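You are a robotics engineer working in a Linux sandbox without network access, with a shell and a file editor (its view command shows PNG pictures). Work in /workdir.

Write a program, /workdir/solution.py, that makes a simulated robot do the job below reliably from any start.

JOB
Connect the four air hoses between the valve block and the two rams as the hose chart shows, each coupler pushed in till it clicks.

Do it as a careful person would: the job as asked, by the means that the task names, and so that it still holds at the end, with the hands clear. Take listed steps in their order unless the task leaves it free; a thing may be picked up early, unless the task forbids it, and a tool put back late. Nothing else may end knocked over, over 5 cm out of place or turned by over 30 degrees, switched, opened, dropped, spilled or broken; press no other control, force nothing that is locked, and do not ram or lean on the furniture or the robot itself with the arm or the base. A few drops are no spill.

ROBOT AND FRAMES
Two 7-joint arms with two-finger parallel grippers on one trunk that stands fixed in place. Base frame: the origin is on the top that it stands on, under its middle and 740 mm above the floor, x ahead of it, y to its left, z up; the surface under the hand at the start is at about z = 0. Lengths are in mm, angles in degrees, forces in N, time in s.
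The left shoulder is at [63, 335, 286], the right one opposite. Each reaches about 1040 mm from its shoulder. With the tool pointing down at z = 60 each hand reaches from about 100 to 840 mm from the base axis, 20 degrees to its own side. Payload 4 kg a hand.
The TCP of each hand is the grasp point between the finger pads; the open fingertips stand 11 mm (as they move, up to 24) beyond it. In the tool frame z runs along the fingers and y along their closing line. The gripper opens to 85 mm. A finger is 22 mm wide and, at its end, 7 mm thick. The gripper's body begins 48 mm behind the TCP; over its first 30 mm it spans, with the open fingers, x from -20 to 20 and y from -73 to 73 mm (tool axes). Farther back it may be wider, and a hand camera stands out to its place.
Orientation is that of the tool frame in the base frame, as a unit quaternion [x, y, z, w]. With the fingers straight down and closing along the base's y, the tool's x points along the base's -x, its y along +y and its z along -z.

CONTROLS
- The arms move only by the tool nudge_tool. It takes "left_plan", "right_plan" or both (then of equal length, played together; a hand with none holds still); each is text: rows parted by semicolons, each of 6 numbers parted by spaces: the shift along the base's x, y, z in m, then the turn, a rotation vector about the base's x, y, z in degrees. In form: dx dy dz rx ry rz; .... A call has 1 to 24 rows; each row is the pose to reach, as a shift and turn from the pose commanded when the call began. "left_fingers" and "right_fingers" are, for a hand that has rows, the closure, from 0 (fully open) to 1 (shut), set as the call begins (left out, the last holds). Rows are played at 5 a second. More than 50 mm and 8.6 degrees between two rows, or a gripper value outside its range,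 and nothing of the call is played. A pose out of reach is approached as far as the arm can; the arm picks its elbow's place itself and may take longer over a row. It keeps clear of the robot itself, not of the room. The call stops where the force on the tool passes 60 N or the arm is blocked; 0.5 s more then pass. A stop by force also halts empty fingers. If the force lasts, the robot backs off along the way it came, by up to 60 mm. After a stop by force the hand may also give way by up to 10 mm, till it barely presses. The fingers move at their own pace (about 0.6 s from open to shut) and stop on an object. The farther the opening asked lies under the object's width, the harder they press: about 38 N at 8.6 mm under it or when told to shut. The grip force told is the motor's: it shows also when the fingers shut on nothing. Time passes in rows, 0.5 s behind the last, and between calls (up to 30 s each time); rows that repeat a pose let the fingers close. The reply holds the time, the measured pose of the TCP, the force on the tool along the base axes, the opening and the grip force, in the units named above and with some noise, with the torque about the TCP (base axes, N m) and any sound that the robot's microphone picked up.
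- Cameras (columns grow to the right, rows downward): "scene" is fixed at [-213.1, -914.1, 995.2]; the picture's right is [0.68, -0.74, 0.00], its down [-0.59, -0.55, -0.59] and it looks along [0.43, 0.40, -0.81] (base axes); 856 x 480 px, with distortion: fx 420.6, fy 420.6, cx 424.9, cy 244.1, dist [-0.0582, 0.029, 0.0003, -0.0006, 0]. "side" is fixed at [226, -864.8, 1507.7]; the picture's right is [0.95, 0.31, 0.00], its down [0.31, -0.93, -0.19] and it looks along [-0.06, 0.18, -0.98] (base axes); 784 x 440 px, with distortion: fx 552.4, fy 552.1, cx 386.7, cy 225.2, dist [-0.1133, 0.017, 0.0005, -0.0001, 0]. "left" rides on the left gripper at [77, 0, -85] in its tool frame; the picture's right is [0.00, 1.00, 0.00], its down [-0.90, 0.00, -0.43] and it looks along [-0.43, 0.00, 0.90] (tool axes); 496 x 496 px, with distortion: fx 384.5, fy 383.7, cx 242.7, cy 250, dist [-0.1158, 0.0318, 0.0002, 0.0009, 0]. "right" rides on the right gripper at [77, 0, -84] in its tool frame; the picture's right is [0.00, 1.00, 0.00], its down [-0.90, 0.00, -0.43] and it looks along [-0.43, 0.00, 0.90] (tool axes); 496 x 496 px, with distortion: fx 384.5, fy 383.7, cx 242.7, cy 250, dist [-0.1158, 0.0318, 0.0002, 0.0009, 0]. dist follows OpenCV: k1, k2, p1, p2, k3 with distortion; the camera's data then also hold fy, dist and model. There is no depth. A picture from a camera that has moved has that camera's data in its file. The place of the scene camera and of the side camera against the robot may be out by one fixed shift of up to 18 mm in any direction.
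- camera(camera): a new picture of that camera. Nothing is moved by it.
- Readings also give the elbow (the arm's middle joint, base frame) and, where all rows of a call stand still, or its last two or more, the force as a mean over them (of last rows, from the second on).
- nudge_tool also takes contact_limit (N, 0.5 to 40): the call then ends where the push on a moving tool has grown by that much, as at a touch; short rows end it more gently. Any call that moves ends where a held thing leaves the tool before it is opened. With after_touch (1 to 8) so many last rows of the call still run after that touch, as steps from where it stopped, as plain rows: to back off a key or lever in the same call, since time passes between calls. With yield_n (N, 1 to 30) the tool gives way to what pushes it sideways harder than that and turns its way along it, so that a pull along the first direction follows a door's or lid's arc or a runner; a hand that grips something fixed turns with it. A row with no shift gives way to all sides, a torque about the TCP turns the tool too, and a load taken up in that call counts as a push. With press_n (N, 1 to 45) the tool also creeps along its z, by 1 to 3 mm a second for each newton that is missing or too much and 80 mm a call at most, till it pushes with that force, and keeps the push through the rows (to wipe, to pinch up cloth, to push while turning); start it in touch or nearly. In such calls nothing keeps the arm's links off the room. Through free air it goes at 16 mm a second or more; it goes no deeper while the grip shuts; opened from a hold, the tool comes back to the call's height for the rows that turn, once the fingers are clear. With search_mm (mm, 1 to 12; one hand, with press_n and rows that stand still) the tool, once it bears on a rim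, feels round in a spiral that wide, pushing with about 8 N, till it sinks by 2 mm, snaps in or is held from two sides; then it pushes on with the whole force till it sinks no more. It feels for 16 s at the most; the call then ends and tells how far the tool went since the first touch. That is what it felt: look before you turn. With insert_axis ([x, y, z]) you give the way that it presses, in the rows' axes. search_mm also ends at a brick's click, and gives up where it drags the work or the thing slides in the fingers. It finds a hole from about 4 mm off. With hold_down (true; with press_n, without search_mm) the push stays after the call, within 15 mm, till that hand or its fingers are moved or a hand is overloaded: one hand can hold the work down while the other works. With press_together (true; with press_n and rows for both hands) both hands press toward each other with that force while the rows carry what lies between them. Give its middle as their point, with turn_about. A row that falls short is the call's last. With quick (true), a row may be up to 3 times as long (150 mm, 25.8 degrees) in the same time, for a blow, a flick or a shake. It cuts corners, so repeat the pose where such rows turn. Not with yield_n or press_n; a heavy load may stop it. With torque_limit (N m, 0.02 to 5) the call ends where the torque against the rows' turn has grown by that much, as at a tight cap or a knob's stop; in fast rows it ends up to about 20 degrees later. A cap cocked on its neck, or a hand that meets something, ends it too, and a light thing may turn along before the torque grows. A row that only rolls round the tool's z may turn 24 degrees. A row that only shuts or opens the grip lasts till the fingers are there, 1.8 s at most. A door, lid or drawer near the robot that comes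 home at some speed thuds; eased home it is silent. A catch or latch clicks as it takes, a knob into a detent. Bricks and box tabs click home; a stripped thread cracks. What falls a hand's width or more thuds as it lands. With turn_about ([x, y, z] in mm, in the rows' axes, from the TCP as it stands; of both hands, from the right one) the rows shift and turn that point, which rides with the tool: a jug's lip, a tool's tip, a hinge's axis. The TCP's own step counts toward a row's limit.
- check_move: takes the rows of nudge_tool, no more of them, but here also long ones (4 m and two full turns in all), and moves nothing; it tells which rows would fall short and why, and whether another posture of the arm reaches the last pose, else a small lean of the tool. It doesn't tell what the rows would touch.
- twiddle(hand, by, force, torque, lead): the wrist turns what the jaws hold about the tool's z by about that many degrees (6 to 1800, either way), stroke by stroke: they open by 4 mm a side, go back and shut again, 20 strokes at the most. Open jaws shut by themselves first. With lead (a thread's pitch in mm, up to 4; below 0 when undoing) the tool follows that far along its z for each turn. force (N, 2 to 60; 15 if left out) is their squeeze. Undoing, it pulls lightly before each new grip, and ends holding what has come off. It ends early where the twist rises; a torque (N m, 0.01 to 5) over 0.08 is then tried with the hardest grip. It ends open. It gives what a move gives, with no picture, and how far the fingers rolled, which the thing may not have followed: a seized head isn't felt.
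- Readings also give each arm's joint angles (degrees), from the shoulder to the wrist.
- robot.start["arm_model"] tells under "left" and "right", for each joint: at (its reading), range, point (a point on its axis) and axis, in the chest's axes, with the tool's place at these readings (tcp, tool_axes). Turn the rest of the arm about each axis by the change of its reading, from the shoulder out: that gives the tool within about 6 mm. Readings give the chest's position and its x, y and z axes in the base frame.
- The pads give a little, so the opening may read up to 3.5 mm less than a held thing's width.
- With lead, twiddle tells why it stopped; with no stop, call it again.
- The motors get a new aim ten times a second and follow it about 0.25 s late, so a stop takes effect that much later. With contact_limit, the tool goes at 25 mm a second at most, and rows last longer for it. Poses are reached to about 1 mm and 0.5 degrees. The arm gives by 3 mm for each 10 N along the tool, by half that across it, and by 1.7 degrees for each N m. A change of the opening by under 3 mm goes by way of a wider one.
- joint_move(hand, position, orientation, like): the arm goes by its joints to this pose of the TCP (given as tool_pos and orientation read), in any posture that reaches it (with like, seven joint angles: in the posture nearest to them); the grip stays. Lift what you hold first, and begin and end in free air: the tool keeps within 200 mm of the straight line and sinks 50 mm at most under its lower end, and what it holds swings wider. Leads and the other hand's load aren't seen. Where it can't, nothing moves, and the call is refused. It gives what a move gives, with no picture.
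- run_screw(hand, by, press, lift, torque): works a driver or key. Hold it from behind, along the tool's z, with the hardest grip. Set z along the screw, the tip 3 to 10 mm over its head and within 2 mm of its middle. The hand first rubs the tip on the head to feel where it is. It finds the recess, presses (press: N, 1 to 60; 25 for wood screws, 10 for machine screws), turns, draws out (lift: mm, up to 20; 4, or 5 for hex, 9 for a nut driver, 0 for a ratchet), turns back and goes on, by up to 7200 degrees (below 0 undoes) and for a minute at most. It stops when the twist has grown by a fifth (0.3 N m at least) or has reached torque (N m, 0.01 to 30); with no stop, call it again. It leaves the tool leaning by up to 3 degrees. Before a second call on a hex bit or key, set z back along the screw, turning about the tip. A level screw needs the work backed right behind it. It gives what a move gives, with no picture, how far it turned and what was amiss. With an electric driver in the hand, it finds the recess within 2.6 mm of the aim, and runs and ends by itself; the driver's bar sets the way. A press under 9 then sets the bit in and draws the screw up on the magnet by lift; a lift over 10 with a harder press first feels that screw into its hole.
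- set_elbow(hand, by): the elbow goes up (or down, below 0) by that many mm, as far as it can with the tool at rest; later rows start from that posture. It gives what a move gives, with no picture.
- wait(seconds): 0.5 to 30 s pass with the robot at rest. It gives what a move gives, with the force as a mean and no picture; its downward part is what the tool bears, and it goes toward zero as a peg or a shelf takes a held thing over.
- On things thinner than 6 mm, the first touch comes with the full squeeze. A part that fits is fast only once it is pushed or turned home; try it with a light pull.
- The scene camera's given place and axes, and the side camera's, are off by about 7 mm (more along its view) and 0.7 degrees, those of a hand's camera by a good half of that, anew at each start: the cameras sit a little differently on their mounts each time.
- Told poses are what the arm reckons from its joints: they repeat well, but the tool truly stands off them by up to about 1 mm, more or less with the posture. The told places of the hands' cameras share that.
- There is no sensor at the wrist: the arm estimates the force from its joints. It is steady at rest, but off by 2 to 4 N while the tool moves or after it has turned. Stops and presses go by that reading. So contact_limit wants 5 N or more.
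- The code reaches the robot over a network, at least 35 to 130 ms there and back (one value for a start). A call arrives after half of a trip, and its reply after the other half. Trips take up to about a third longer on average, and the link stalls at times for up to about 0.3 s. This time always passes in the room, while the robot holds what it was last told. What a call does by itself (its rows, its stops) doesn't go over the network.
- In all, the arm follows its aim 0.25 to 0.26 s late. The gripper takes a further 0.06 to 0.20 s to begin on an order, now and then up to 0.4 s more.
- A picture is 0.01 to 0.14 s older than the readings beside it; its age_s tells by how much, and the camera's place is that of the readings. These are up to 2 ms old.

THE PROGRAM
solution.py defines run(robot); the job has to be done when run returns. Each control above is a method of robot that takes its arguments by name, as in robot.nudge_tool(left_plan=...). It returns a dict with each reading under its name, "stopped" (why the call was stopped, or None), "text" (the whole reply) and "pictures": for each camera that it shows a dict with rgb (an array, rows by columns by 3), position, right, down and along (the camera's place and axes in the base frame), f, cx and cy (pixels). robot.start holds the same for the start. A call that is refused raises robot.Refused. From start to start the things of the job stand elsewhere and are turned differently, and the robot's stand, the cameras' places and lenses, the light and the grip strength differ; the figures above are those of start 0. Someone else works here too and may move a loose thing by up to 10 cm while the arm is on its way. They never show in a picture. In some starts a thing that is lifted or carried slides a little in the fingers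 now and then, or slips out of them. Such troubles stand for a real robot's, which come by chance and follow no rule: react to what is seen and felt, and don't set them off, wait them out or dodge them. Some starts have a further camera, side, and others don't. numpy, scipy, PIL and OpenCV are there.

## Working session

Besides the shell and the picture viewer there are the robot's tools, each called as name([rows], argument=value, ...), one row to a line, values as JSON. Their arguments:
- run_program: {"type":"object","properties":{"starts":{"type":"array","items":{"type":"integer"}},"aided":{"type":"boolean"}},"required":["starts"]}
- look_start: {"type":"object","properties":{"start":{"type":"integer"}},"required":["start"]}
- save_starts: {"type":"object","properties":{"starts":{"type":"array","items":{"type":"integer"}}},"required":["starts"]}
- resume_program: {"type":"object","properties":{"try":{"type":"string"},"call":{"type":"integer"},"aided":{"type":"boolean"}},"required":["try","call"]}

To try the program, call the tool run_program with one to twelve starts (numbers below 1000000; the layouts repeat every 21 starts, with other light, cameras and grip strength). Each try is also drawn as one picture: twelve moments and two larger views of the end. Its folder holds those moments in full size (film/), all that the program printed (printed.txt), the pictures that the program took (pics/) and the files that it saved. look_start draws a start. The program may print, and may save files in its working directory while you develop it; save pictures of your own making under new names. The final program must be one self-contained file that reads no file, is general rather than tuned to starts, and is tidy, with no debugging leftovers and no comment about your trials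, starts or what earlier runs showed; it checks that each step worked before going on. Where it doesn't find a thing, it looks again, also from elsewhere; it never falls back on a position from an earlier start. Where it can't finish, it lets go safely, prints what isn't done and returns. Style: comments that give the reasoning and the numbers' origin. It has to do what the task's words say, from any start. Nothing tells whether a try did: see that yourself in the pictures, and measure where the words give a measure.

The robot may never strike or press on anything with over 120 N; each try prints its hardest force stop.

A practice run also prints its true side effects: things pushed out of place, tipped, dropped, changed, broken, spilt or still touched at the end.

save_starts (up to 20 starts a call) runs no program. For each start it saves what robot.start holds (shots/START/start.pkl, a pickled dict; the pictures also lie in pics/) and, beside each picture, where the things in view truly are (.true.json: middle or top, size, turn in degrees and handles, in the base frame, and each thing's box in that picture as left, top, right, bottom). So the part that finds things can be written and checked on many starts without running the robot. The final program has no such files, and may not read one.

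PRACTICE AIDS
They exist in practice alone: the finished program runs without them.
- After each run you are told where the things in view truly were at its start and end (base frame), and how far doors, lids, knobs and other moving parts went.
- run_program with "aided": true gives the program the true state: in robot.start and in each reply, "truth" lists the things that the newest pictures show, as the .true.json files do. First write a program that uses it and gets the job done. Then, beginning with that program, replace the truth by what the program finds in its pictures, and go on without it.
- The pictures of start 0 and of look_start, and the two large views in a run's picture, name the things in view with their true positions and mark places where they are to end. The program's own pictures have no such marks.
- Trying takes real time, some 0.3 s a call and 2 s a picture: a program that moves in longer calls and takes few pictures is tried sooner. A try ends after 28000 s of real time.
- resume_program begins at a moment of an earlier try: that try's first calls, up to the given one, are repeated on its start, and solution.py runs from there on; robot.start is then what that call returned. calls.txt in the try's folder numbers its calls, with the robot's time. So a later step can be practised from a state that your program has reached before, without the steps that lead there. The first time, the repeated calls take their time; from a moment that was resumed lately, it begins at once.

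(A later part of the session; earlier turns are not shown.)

run_program(starts=[105,106,107,108,109,110,111,112,113,114,115,116])

```text
start 105: the program ran to its end; ended at 660 s after 259 calls; force stops 0; side effects: none; picture: runs/022_start105/film.png
truly, at the start (base frame, mm): blue air hose middle [224.0, -239.0, 7.0]; blue coupler middle [229.0, -57.0, 8.0], turned 2.0 degrees; blue coupler middle [179.0, -415.0, 8.0], turned 176.0 degrees; orange air hose middle [292.0, -769.0, 4.0]; orange coupler middle [299.0, -575.0, 8.0], turned -3.0 degrees; orange coupler middle [272.0, -961.0, 8.0], turned 175.0 degrees; green air hose middle [89.0, -711.0, 4.0]; green coupler middle [35.0, -504.0, 8.0], turned 14.0 degrees; green coupler middle [130.0, -920.0, 8.0], turned -168.0 degrees; yellow air hose middle [222.0, -393.0, 4.0]; yellow coupler middle [200.0, -201.0, 8.0], turned 4.0 degrees; yellow coupler middle [233.0, -587.0, 8.0], turned -177.0 degrees; hose chart middle [499.0, -531.0, 183.0], turned -93.0 degrees; star cookie middle [435.0, 75.0, 14.0], turned -60.0 degrees; star cookie middle [325.0, 60.0, 14.0], turned 9.0 degrees; pastry board middle [355.0, 145.0, 4.0], turned -90.0 degrees
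truly, at the end (base frame, mm): blue air hose middle [210.0, -443.0, 32.0]; blue coupler middle [309.0, -402.0, 40.0], turned -90.0 degrees; blue coupler middle [309.0, -483.0, 40.0], turned -90.0 degrees; orange air hose middle [212.0, -613.0, 28.0]; orange coupler middle [309.0, -528.0, 40.0], turned 89.0 degrees; orange coupler middle [309.0, -698.0, 40.0], turned -90.0 degrees; green air hose middle [214.0, -446.0, 29.0]; green coupler middle [309.0, -318.0, 40.0], turned 88.0 degrees; green coupler middle [309.0, -573.0, 40.0], turned -91.0 degrees; yellow air hose middle [212.0, -699.0, 26.0]; yellow coupler middle [309.0, -782.0, 40.0], turned -170.0 degrees; yellow coupler middle [309.0, -618.0, 40.0], turned -92.0 degrees; hose chart middle [499.0, -531.0, 183.0], turned -93.0 degrees
yellow hose: connected to valve 4
yellow hose: connected to nozzle ram B
orange hose: connected to nozzle ram A
orange hose: connected to valve 2
green hose: connected to valve 3
green hose: connected to dose ram A
blue hose: connected to dose ram B
blue hose: connected to valve 1
All four hoses are connected.

start 106: the program ran to its end; ended at 695 s after 265 calls; force stops 0; side effects: none; picture: runs/022_start106/film.png
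truly, at the start (base frame, mm): blue air hose middle [155.0, -244.0, 4.0]; blue coupler middle [122.0, -63.0, 8.0], turned 9.0 degrees; blue coupler middle [176.0, -426.0, 8.0], turned -172.0 degrees; orange air hose middle [296.0, -733.0, 4.0]; orange coupler middle [304.0, -539.0, 8.0], turned -3.0 degrees; orange coupler middle [276.0, -925.0, 8.0], turned 175.0 degrees; green air hose middle [155.0, -727.0, 4.0]; green coupler middle [118.0, -516.0, 8.0], turned 9.0 degrees; green coupler middle [177.0, -939.0, 8.0], turned -173.0 degrees; yellow air hose middle [271.0, -326.0, 4.0]; yellow coupler middle [302.0, -135.0, 8.0], turned -10.0 degrees; yellow coupler middle [227.0, -514.0, 8.0], turned 168.0 degrees; hose chart middle [542.0, -562.0, 183.0], turned -102.0 degrees; star cookie middle [435.0, 125.0, 14.0], turned -60.0 degrees; star cookie middle [325.0, 110.0, 14.0], turned 9.0 degrees; pastry board middle [355.0, 195.0, 4.0], turned -90.0 degrees
truly, at the end (base frame, mm): blue air hose middle [211.0, -396.0, 28.0]; blue coupler middle [309.0, -433.0, 40.0], turned -94.0 degrees; blue coupler middle [309.0, -352.0, 40.0], turned -91.0 degrees; orange air hose middle [212.0, -562.0, 26.0]; orange coupler middle [309.0, -648.0, 40.0], turned -72.0 degrees; orange coupler middle [309.0, -478.0, 40.0], turned -91.0 degrees; green air hose middle [216.0, -396.0, 26.0]; green coupler middle [309.0, -268.0, 40.0], turned 91.0 degrees; green coupler middle [309.0, -523.0, 40.0], turned 90.0 degrees; yellow air hose middle [212.0, -650.0, 26.0]; yellow coupler middle [309.0, -568.0, 40.0], turned -88.0 degrees; yellow coupler middle [309.0, -732.0, 40.0], turned -86.0 degrees; hose chart middle [542.0, -562.0, 183.0], turned -102.0 degrees
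yellow hose: connected to valve 4
yellow hose: connected to nozzle ram B
orange hose: connected to valve 2
orange hose: connected to nozzle ram A
green hose: connected to valve 3
green hose: connected to dose ram A
blue hose: connected to valve 1
blue hose: connected to dose ram B
All four hoses are connected.

start 107: the program ran to its end; ended at 725 s after 269 calls; force stops 0; side effects: none; picture: runs/022_start107/film.png
truly, at the start (base frame, mm): blue air hose middle [274.0, -174.0, 4.0]; blue coupler middle [266.0, 10.0, 8.0], turned -2.0 degrees; blue coupler middle [282.0, -357.0, 8.0], turned -176.0 degrees; orange air hose middle [284.0, -637.0, 4.0]; orange coupler middle [292.0, -444.0, 8.0], turned -3.0 degrees; orange coupler middle [264.0, -830.0, 8.0], turned 175.0 degrees; green air hose middle [165.0, -611.0, 4.0]; green coupler middle [126.0, -401.0, 8.0], turned 10.0 degrees; green coupler middle [190.0, -823.0, 8.0], turned -172.0 degrees; yellow air hose middle [255.0, -269.0, 6.0]; yellow coupler middle [335.0, -94.0, 9.0], turned 149.0 degrees; yellow coupler middle [203.0, -455.0, 8.0], turned -13.0 degrees; hose chart middle [530.0, -457.0, 183.0], turned -80.0 degrees; star cookie middle [435.0, 125.0, 14.0], turned -60.0 degrees; star cookie middle [325.0, 110.0, 14.0], turned 9.0 degrees; pastry board middle [355.0, 195.0, 4.0], turned -90.0 degrees
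truly, at the end (base frame, mm): blue air hose middle [212.0, -395.0, 23.0]; blue coupler middle [309.0, -433.0, 40.0], turned 101.0 degrees; blue coupler middle [310.0, -352.0, 40.0], turned -91.0 degrees; orange air hose middle [213.0, -562.0, 24.0]; orange coupler middle [309.0, -648.0, 40.0], turned 81.0 degrees; orange coupler middle [309.0, -478.0, 40.0], turned -94.0 degrees; green air hose middle [215.0, -395.0, 28.0]; green coupler middle [309.0, -268.0, 40.0], turned 91.0 degrees; green coupler middle [309.0, -523.0, 40.0], turned -92.0 degrees; yellow air hose middle [213.0, -650.0, 24.0]; yellow coupler middle [309.0, -568.0, 40.0], turned 90.0 degrees; yellow coupler middle [309.0, -732.0, 40.0], turned 89.0 degrees; hose chart middle [530.0, -457.0, 183.0], turned -80.0 degrees
yellow hose: connected to valve 4
yellow hose: connected to nozzle ram B
orange hose: connected to valve 2
orange hose: connected to nozzle ram A
blue hose: connected to valve 1
blue hose: connected to dose ram B
green hose: connected to valve 3
green hose: connected to dose ram A
All four hoses are connected.

start 108: the program ran to its end; ended at 726 s after 272 calls; force stops 0; side effects: none; picture: runs/022_start108/film.png
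truly, at the start (base frame, mm): blue air hose middle [293.0, -245.0, 4.0]; blue coupler middle [283.0, -62.0, 8.0], turned 2.0 degrees; blue coupler middle [291.0, -429.0, 8.0], turned -180.0 degrees; orange air hose middle [240.0, -709.0, 4.0]; orange coupler middle [230.0, -516.0, 8.0], turned 2.0 degrees; orange coupler middle [237.0, -903.0, 8.0], turned -180.0 degrees; green air hose middle [181.0, -647.0, 4.0]; green coupler middle [186.0, -433.0, 8.0], turned -2.0 degrees; green coupler middle [161.0, -859.0, 8.0], turned 176.0 degrees; yellow air hose middle [229.0, -185.0, 4.0]; yellow coupler middle [206.0, 7.0, 8.0], turned 6.0 degrees; yellow coupler middle [239.0, -378.0, 8.0], turned -176.0 degrees; hose chart middle [541.0, -390.0, 183.0], turned -86.0 degrees; star cookie middle [435.0, 175.0, 14.0], turned -60.0 degrees; star cookie middle [325.0, 160.0, 14.0], turned 9.0 degrees; fondant ring middle [240.0, 145.0, 14.0], turned -90.0 degrees
truly, at the end (base frame, mm): blue air hose middle [211.0, -345.0, 27.0]; blue coupler middle [309.0, -383.0, 40.0], turned -92.0 degrees; blue coupler middle [309.0, -302.0, 40.0], turned -92.0 degrees; orange air hose middle [213.0, -512.0, 23.0]; orange coupler middle [309.0, -428.0, 40.0], turned 85.0 degrees; orange coupler middle [309.0, -598.0, 40.0], turned -94.0 degrees; green air hose middle [215.0, -346.0, 25.0]; green coupler middle [309.0, -218.0, 40.0], turned 97.0 degrees; green coupler middle [309.0, -473.0, 40.0], turned -98.0 degrees; yellow air hose middle [211.0, -600.0, 30.0]; yellow coupler middle [309.0, -518.0, 40.0], turned -91.0 degrees; yellow coupler middle [309.0, -682.0, 40.0], turned -89.0 degrees
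orange hose: connected to valve 2
orange hose: connected to nozzle ram A
yellow hose: connected to valve 4
yellow hose: connected to nozzle ram B
green hose: connected to valve 3
green hose: connected to dose ram A
blue hose: connected to valve 1
blue hose: connected to dose ram B
All four hoses are connected.

start 109: the program ran to its end; ended at 714 s after 281 calls; force stops 0; side effects: none; picture: runs/022_start109/film.png
truly, at the start (base frame, mm): blue air hose middle [243.0, -381.0, 4.0]; blue coupler middle [182.0, -208.0, 8.0], turned 18.0 degrees; blue coupler middle [292.0, -558.0, 8.0], turned -164.0 degrees; orange air hose middle [212.0, -687.0, 4.0]; orange coupler middle [180.0, -496.0, 8.0], turned 9.0 degrees; orange coupler middle [232.0, -880.0, 8.0], turned -173.0 degrees; green air hose middle [64.0, -639.0, 4.0]; green coupler middle [61.0, -426.0, 8.0], turned 0.0 degrees; green coupler middle [52.0, -852.0, 8.0], turned 178.0 degrees; yellow air hose middle [305.0, -280.0, 4.0]; yellow coupler middle [316.0, -87.0, 8.0], turned -6.0 degrees; yellow coupler middle [291.0, -474.0, 8.0], turned 177.0 degrees; star cookie middle [435.0, 75.0, 14.0], turned -60.0 degrees; star cookie middle [325.0, 60.0, 14.0], turned 9.0 degrees; sugar topper middle [315.0, 145.0, 31.0], turned -90.0 degrees; fondant ring middle [240.0, 45.0, 14.0], turned -90.0 degrees
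truly, at the end (base frame, mm): blue air hose middle [210.0, -443.0, 32.0]; blue coupler middle [309.0, -402.0, 40.0], turned -89.0 degrees; blue coupler middle [309.0, -483.0, 40.0], turned -90.0 degrees; orange air hose middle [213.0, -613.0, 26.0]; orange coupler middle [309.0, -527.0, 40.0], turned -96.0 degrees; orange coupler middle [309.0, -698.0, 40.0], turned -89.0 degrees; green air hose middle [214.0, -446.0, 29.0]; green coupler middle [309.0, -318.0, 40.0], turned -90.0 degrees; green coupler middle [309.0, -572.0, 40.0], turned -91.0 degrees; yellow air hose middle [211.0, -700.0, 30.0]; yellow coupler middle [309.0, -618.0, 40.0], turned -92.0 degrees; yellow coupler middle [309.0, -782.0, 40.0], turned -87.0 degrees; hose chart middle [531.0, -533.0, 183.0], turned -89.0 degrees
orange hose: connected to nozzle ram A
orange hose: connected to valve 2
green hose: connected to valve 3
green hose: connected to dose ram A
yellow hose: connected to valve 4
yellow hose: connected to nozzle ram B
blue hose: shifted for a better grip
blue hose: connected to dose ram B
blue hose: connected to valve 1
All four hoses are connected.

start 110: the program ran to its end; ended at 699 s after 256 calls; force stops 0; side effects: none; picture: runs/022_start110/film.png
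truly, at the start (base frame, mm): blue air hose middle [131.0, -340.0, 7.0]; blue coupler middle [169.0, -162.0, 8.0], turned -15.0 degrees; blue coupler middle [56.0, -505.0, 9.0], turned 146.0 degrees; orange air hose middle [287.0, -759.0, 4.0]; orange coupler middle [310.0, -567.0, 8.0], turned -8.0 degrees; orange coupler middle [252.0, -949.0, 8.0], turned 171.0 degrees; green air hose middle [126.0, -636.0, 5.0]; green coupler middle [67.0, -434.0, 9.0], turned -133.0 degrees; green coupler middle [130.0, -847.0, 8.0], turned -3.0 degrees; yellow air hose middle [181.0, -308.0, 4.0]; yellow coupler middle [119.0, -124.0, 8.0], turned 18.0 degrees; yellow coupler middle [231.0, -495.0, 8.0], turned -164.0 degrees; star cookie middle [435.0, 125.0, 14.0], turned -60.0 degrees; star cookie middle [325.0, 110.0, 14.0], turned 9.0 degrees
truly, at the end (base frame, mm): blue air hose middle [212.0, -393.0, 24.0]; blue coupler middle [309.0, -433.0, 40.0], turned -89.0 degrees; blue coupler middle [309.0, -352.0, 40.0], turned -90.0 degrees; orange air hose middle [212.0, -563.0, 27.0]; orange coupler middle [309.0, -648.0, 40.0], turned -85.0 degrees; orange coupler middle [309.0, -478.0, 40.0], turned -98.0 degrees; green air hose middle [214.0, -396.0, 28.0]; green coupler middle [309.0, -268.0, 40.0], turned 81.0 degrees; green coupler middle [309.0, -523.0, 40.0], turned 99.0 degrees; yellow air hose middle [212.0, -650.0, 27.0]; yellow coupler middle [309.0, -732.0, 40.0], turned -125.0 degrees; yellow coupler middle [309.0, -568.0, 40.0], turned -90.0 degrees; hose chart middle [546.0, -563.0, 183.0], turned -98.0 degrees
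yellow hose: connected to valve 4
yellow hose: connected to nozzle ram B
orange hose: connected to valve 2
orange hose: connected to nozzle ram A
blue hose: connected to valve 1
blue hose: connected to dose ram B
green hose: connected to valve 3
green hose: connected to dose ram A
All four hoses are connected.

start 111: the program ran to its end; ended at 606 s after 259 calls; force stops 0; side effects: none; picture: runs/022_start111/film.png
truly, at the start (base frame, mm): blue air hose middle [344.0, 144.0, 7.0]; blue coupler middle [181.0, 61.0, 8.0], turned 119.0 degrees; blue coupler middle [519.0, 194.0, 8.0], turned -77.0 degrees; orange air hose middle [520.0, 476.0, 4.0]; orange coupler middle [373.0, 350.0, 8.0], turned 130.0 degrees; orange coupler middle [675.0, 592.0, 8.0], turned -52.0 degrees; green air hose middle [593.0, 449.0, 4.0]; green coupler middle [418.0, 327.0, 8.0], turned 124.0 degrees; green coupler middle [776.0, 559.0, 8.0], turned -58.0 degrees; yellow air hose middle [348.0, 109.0, 4.0]; yellow coupler middle [226.0, -42.0, 8.0], turned 138.0 degrees; yellow coupler middle [476.0, 254.0, 8.0], turned -41.0 degrees; hose chart middle [257.0, 567.0, 183.0], turned 43.0 degrees
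truly, at the end (base frame, mm): blue air hose middle [340.0, 214.0, 28.0]; blue coupler middle [242.0, 256.0, 40.0], turned 46.0 degrees; blue coupler middle [299.0, 313.0, 40.0], turned 45.0 degrees; orange air hose middle [460.0, 336.0, 27.0]; orange coupler middle [331.0, 344.0, 40.0], turned 45.0 degrees; orange coupler middle [451.0, 465.0, 40.0], turned 47.0 degrees; green air hose middle [341.0, 219.0, 33.0]; green coupler middle [183.0, 196.0, 40.0], turned 45.0 degrees; green coupler middle [363.0, 376.0, 40.0], turned 42.0 degrees; yellow air hose middle [521.0, 397.0, 24.0]; yellow coupler middle [511.0, 524.0, 40.0], turned 43.0 degrees; yellow coupler middle [394.0, 408.0, 40.0], turned 44.0 degrees; hose chart middle [257.0, 567.0, 183.0], turned 43.0 degrees
yellow hose: connected to valve 4
yellow hose: connected to nozzle ram B
blue hose: connected to valve 1
blue hose: connected to dose ram B
orange hose: connected to nozzle ram A
orange hose: connected to valve 2
green hose: connected to valve 3
green hose: connected to dose ram A
All four hoses are connected.

start 112: the program ran to its end; ended at 698 s after 286 calls; force stops 0; side effects: none; picture: runs/022_start112/film.png
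truly, at the start (base frame, mm): blue air hose middle [233.0, -395.0, 4.0]; blue coupler middle [166.0, -224.0, 8.0], turned 20.0 degrees; blue coupler middle [288.0, -570.0, 8.0], turned -161.0 degrees; orange air hose middle [120.0, -736.0, 4.0]; orange coupler middle [95.0, -544.0, 8.0], turned 7.0 degrees; orange coupler middle [133.0, -929.0, 8.0], turned -175.0 degrees; green air hose middle [255.0, -757.0, 4.0]; green coupler middle [190.0, -554.0, 8.0], turned 17.0 degrees; green coupler middle [307.0, -964.0, 8.0], turned -165.0 degrees; yellow air hose middle [279.0, -267.0, 5.0]; yellow coupler middle [316.0, -77.0, 8.0], turned 167.0 degrees; yellow coupler middle [232.0, -455.0, 8.0], turned -26.0 degrees; star cookie middle [435.0, 75.0, 14.0], turned -60.0 degrees; star cookie middle [325.0, 60.0, 14.0], turned 9.0 degrees; pastry board middle [355.0, 145.0, 4.0], turned -90.0 degrees; sugar topper middle [315.0, 145.0, 31.0], turned -90.0 degrees
truly, at the end (base frame, mm): blue air hose middle [210.0, -443.0, 31.0]; blue coupler middle [309.0, -402.0, 40.0], turned -87.0 degrees; blue coupler middle [309.0, -483.0, 40.0], turned -91.0 degrees; orange air hose middle [213.0, -613.0, 25.0]; orange coupler middle [309.0, -528.0, 40.0], turned -88.0 degrees; orange coupler middle [309.0, -698.0, 40.0], turned -92.0 degrees; green air hose middle [214.0, -445.0, 28.0]; green coupler middle [309.0, -318.0, 40.0], turned 91.0 degrees; green coupler middle [309.0, -573.0, 40.0], turned -91.0 degrees; yellow air hose middle [211.0, -700.0, 29.0]; yellow coupler middle [309.0, -618.0, 40.0], turned 88.0 degrees; yellow coupler middle [309.0, -782.0, 40.0], turned -87.0 degrees; hose chart middle [540.0, -560.0, 183.0], turned -92.0 degrees
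orange hose: connected to valve 2
orange hose: connected to nozzle ram A
yellow hose: connected to valve 4
yellow hose: connected to nozzle ram B
green hose: connected to valve 3
green hose: connected to dose ram A
blue hose: shifted for a better grip
blue hose: connected to dose ram B
blue hose: connected to valve 1
All four hoses are connected.

start 113: the program ran to its end; ended at 789 s after 287 calls; force stops 0; side effects: none; picture: runs/022_start113/film.png
truly, at the start (base frame, mm): blue air hose middle [119.0, -359.0, 4.0]; blue coupler middle [140.0, -177.0, 8.0], turned -8.0 degrees; blue coupler middle [86.0, -539.0, 8.0], turned 171.0 degrees; orange air hose middle [272.0, -792.0, 6.0]; orange coupler middle [100.0, -707.0, 8.0], turned -120.0 degrees; orange coupler middle [458.0, -843.0, 8.0], turned 76.0 degrees; green air hose middle [172.0, -723.0, 4.0]; green coupler middle [249.0, -523.0, 8.0], turned -24.0 degrees; green coupler middle [91.0, -920.0, 8.0], turned 159.0 degrees; yellow air hose middle [259.0, -238.0, 4.0]; yellow coupler middle [254.0, -45.0, 8.0], turned 0.0 degrees; yellow coupler middle [250.0, -432.0, 8.0], turned 179.0 degrees; hose chart middle [552.0, -523.0, 183.0], turned -89.0 degrees; star cookie middle [435.0, 125.0, 14.0], turned -60.0 degrees; star cookie middle [325.0, 110.0, 14.0], turned 9.0 degrees; fondant ring middle [240.0, 95.0, 14.0], turned -90.0 degrees
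truly, at the end (base frame, mm): blue air hose middle [212.0, -396.0, 26.0]; blue coupler middle [309.0, -433.0, 40.0], turned -93.0 degrees; blue coupler middle [309.0, -352.0, 40.0], turned -91.0 degrees; orange air hose middle [212.0, -563.0, 33.0]; orange coupler middle [309.0, -648.0, 40.0], turned 91.0 degrees; orange coupler middle [309.0, -477.0, 40.0], turned 90.0 degrees; green air hose middle [216.0, -395.0, 24.0]; green coupler middle [309.0, -268.0, 40.0], turned 88.0 degrees; green coupler middle [309.0, -522.0, 40.0], turned -92.0 degrees; yellow air hose middle [211.0, -649.0, 27.0]; yellow coupler middle [309.0, -567.0, 40.0], turned -90.0 degrees; yellow coupler middle [309.0, -732.0, 40.0], turned -91.0 degrees; hose chart middle [552.0, -523.0, 183.0], turned -89.0 degrees
yellow hose: connected to valve 4
yellow hose: connected to nozzle ram B
green hose: connected to valve 3
green hose: connected to dose ram A
orange hose: connected to nozzle ram A
orange hose: connected to valve 2
blue hose: shifted for a better grip
blue hose: connected to valve 1
blue hose: connected to dose ram B
All four hoses are connected.

start 114: the program ran to its end; ended at 827 s after 298 calls; force stops 0; side effects: none; picture: runs/022_start114/film.png
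truly, at the start (base frame, mm): blue air hose middle [227.0, -330.0, 4.0]; blue coupler middle [166.0, -157.0, 8.0], turned 15.0 degrees; blue coupler middle [291.0, -502.0, 8.0], turned -157.0 degrees; orange air hose middle [137.0, -641.0, 4.0]; orange coupler middle [106.0, -450.0, 8.0], turned 8.0 degrees; orange coupler middle [156.0, -834.0, 8.0], turned -173.0 degrees; green air hose middle [73.0, -647.0, 4.0]; green coupler middle [33.0, -438.0, 8.0], turned 10.0 degrees; green coupler middle [100.0, -859.0, 8.0], turned -172.0 degrees; yellow air hose middle [275.0, -301.0, 7.0]; yellow coupler middle [332.0, -116.0, 8.0], turned -17.0 degrees; yellow coupler middle [198.0, -478.0, 8.0], turned 158.0 degrees; hose chart middle [521.0, -485.0, 183.0], turned -96.0 degrees; star cookie middle [435.0, 125.0, 14.0], turned -60.0 degrees; star cookie middle [325.0, 110.0, 14.0], turned 9.0 degrees; pastry board middle [355.0, 195.0, 4.0], turned -90.0 degrees
truly, at the end (base frame, mm): blue air hose middle [212.0, -395.0, 26.0]; blue coupler middle [309.0, -433.0, 40.0], turned -92.0 degrees; blue coupler middle [309.0, -352.0, 40.0], turned -96.0 degrees; orange air hose middle [212.0, -562.0, 29.0]; orange coupler middle [309.0, -648.0, 40.0], turned 92.0 degrees; orange coupler middle [309.0, -477.0, 40.0], turned -101.0 degrees; green air hose middle [216.0, -395.0, 23.0]; green coupler middle [309.0, -268.0, 40.0], turned 91.0 degrees; green coupler middle [309.0, -522.0, 40.0], turned -92.0 degrees; yellow air hose middle [212.0, -652.0, 27.0]; yellow coupler middle [309.0, -732.0, 40.0], turned -91.0 degrees; yellow coupler middle [309.0, -567.0, 40.0], turned -88.0 degrees; hose chart middle [521.0, -485.0, 183.0], turned -96.0 degrees
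yellow hose: connected to nozzle ram B
yellow hose: it is not where it was seen
yellow hose: connected to valve 4
green hose: connected to valve 3
green hose: connected to dose ram A
orange hose: connected to valve 2
orange hose: connected to nozzle ram A
blue hose: shifted for a better grip
blue hose: connected to valve 1
blue hose: connected to dose ram B
All four hoses are connected.

start 115: the program ran to its end; ended at 732 s after 271 calls; force stops 0; side effects: none; picture: runs/022_start115/film.png
truly, at the start (base frame, mm): blue air hose middle [239.0, -228.0, 4.0]; blue coupler middle [289.0, -51.0, 8.0], turned -17.0 degrees; blue coupler middle [177.0, -400.0, 8.0], turned 161.0 degrees; orange air hose middle [265.0, -679.0, 4.0]; orange coupler middle [303.0, -489.0, 8.0], turned -12.0 degrees; orange coupler middle [215.0, -866.0, 8.0], turned 166.0 degrees; green air hose middle [122.0, -675.0, 4.0]; green coupler middle [88.0, -464.0, 8.0], turned 8.0 degrees; green coupler middle [141.0, -888.0, 8.0], turned -174.0 degrees; yellow air hose middle [298.0, -209.0, 4.0]; yellow coupler middle [339.0, -20.0, 8.0], turned -18.0 degrees; yellow coupler middle [268.0, -400.0, 8.0], turned 175.0 degrees; hose chart middle [543.0, -553.0, 183.0], turned -76.0 degrees; star cookie middle [435.0, 125.0, 14.0], turned -60.0 degrees; star cookie middle [325.0, 110.0, 14.0], turned 9.0 degrees; sugar topper middle [315.0, 195.0, 31.0], turned -90.0 degrees
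truly, at the end (base frame, mm): blue air hose middle [211.0, -396.0, 28.0]; blue coupler middle [309.0, -433.0, 40.0], turned 100.0 degrees; blue coupler middle [309.0, -352.0, 40.0], turned -89.0 degrees; orange air hose middle [213.0, -562.0, 27.0]; orange coupler middle [309.0, -648.0, 40.0], turned 79.0 degrees; orange coupler middle [309.0, -478.0, 40.0], turned -91.0 degrees; green air hose middle [215.0, -395.0, 26.0]; green coupler middle [309.0, -268.0, 40.0], turned -85.0 degrees; green coupler middle [309.0, -522.0, 40.0], turned -91.0 degrees; yellow air hose middle [212.0, -650.0, 27.0]; yellow coupler middle [309.0, -567.0, 40.0], turned -89.0 degrees; yellow coupler middle [309.0, -732.0, 40.0], turned -89.0 degrees; hose chart middle [543.0, -553.0, 183.0], turned -76.0 degrees
yellow hose: connected to valve 4
yellow hose: connected to nozzle ram B
orange hose: connected to valve 2
orange hose: connected to nozzle ram A
green hose: connected to valve 3
green hose: connected to dose ram A
blue hose: connected to valve 1
blue hose: connected to dose ram B
All four hoses are connected.

start 116: the program ran to its end; ended at 718 s after 262 calls; force stops 0; side effects: none; picture: runs/022_start116/film.png
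truly, at the start (base frame, mm): blue air hose middle [302.0, -354.0, 4.0]; blue coupler middle [292.0, -170.0, 8.0], turned 1.0 degrees; blue coupler middle [305.0, -537.0, 8.0], turned -178.0 degrees; orange air hose middle [288.0, -632.0, 4.0]; orange coupler middle [286.0, -439.0, 8.0], turned -4.0 degrees; orange coupler middle [289.0, -826.0, 8.0], turned -179.0 degrees; green air hose middle [188.0, -733.0, 4.0]; green coupler middle [240.0, -526.0, 8.0], turned -15.0 degrees; green coupler middle [122.0, -936.0, 8.0], turned 163.0 degrees; yellow air hose middle [172.0, -335.0, 4.0]; yellow coupler middle [168.0, -142.0, 8.0], turned 0.0 degrees; yellow coupler middle [164.0, -528.0, 8.0], turned 178.0 degrees; hose chart middle [518.0, -533.0, 183.0], turned -82.0 degrees; star cookie middle [435.0, 125.0, 14.0], turned -60.0 degrees; star cookie middle [325.0, 110.0, 14.0], turned 9.0 degrees; pastry board middle [355.0, 195.0, 4.0], turned -90.0 degrees
truly, at the end (base frame, mm): blue air hose middle [212.0, -395.0, 23.0]; blue coupler middle [309.0, -433.0, 40.0], turned 111.0 degrees; blue coupler middle [309.0, -352.0, 40.0], turned -89.0 degrees; orange air hose middle [212.0, -562.0, 27.0]; orange coupler middle [309.0, -648.0, 40.0], turned 89.0 degrees; orange coupler middle [309.0, -478.0, 40.0], turned -98.0 degrees; green air hose middle [214.0, -395.0, 27.0]; green coupler middle [309.0, -268.0, 39.0], turned 75.0 degrees; green coupler middle [309.0, -523.0, 40.0], turned -91.0 degrees; yellow air hose middle [211.0, -650.0, 26.0]; yellow coupler middle [309.0, -567.0, 39.0], turned -87.0 degrees; yellow coupler middle [309.0, -732.0, 40.0], turned -87.0 degrees; hose chart middle [518.0, -533.0, 183.0], turned -82.0 degrees
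yellow hose: connected to nozzle ram B
yellow hose: connected to valve 4
orange hose: connected to valve 2
orange hose: connected to nozzle ram A
blue hose: connected to valve 1
blue hose: connected to dose ram B
green hose: connected to valve 3
green hose: connected to dose ram A
All four hoses are connected.
```

View /workdir/runs/022_start114/film.png

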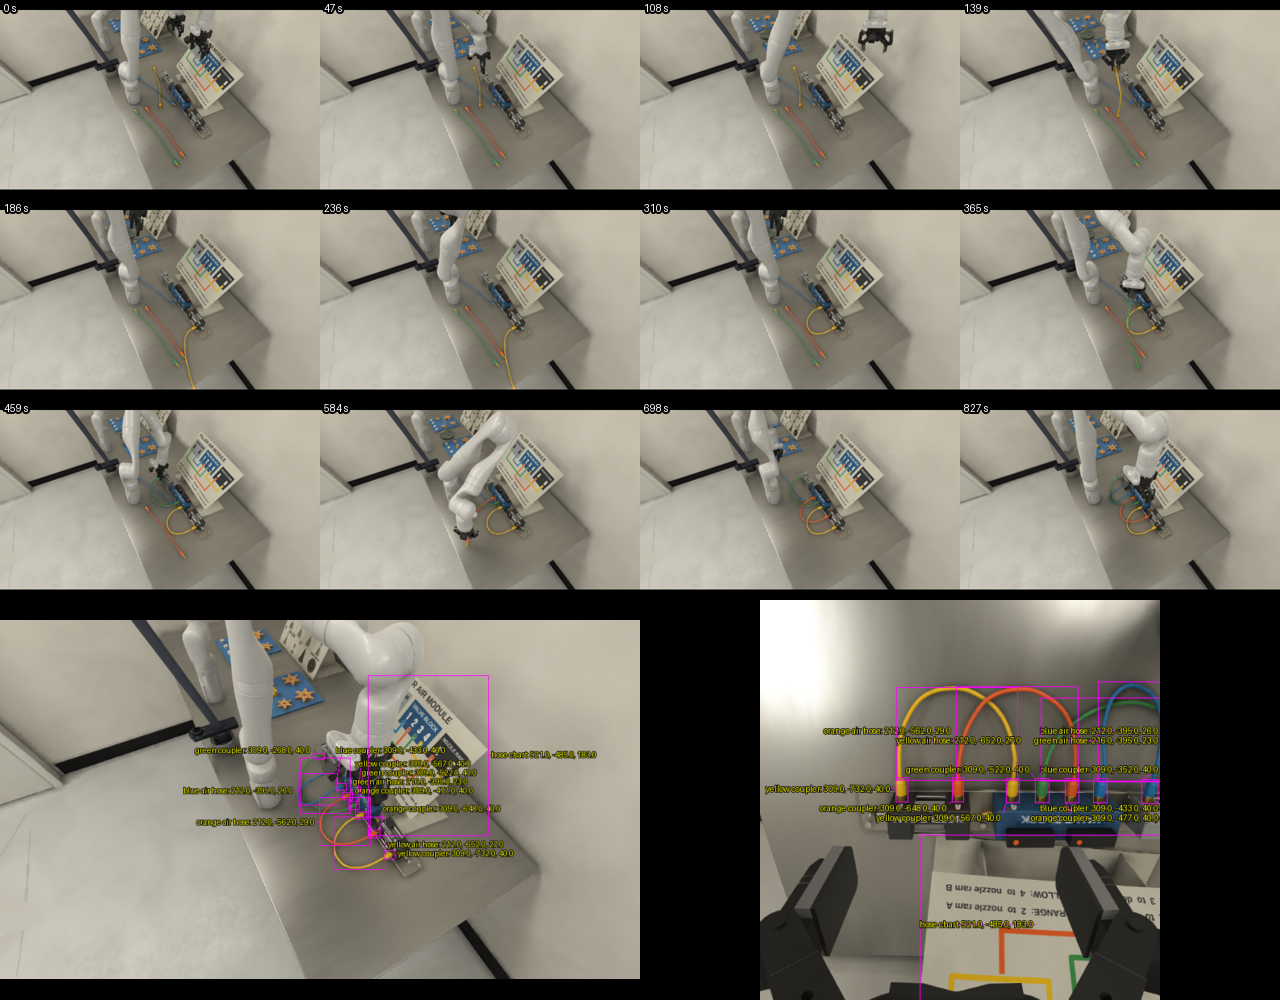

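```bash
cd /workdir; ls runs/022_start114 runs/022_start114/film; ls runs/022_start114/pics | tail -8; cat runs/022_start114/printed.txt; head -5 runs/022_start114/calls.txt
```

```text
runs/022_start114:
calls.txt
film
film.png
pics
printed.txt
solution.py

runs/022_start114/film:
00_0s.png
01_47s.png
02_108s.png
03_139s.png
04_186s.png
05_236s.png
06_310s.png
07_365s.png
08_459s.png
09_584s.png
10_698s.png
11_827s.png
311_right.json
311_right.png
324_right.json
324_right.png
334_right.json
334_right.png
336_right.json
336_right.png
yellow hose: connected to nozzle ram B
yellow hose: it is not where it was seen
yellow hose: connected to valve 4
green hose: connected to valve 3
green hose: connected to dose ram A
orange hose: connected to valve 2
orange hose: connected to nozzle ram A
blue hose: shifted for a better grip
blue hose: connected to valve 1
blue hose: connected to dose ram B
All four hoses are connected.
1 1.9 s nudge_tool
2 2.9 s nudge_tool
3 18.1 s joint_move
4 20.3 s joint_move
5 20.4 s camera
```

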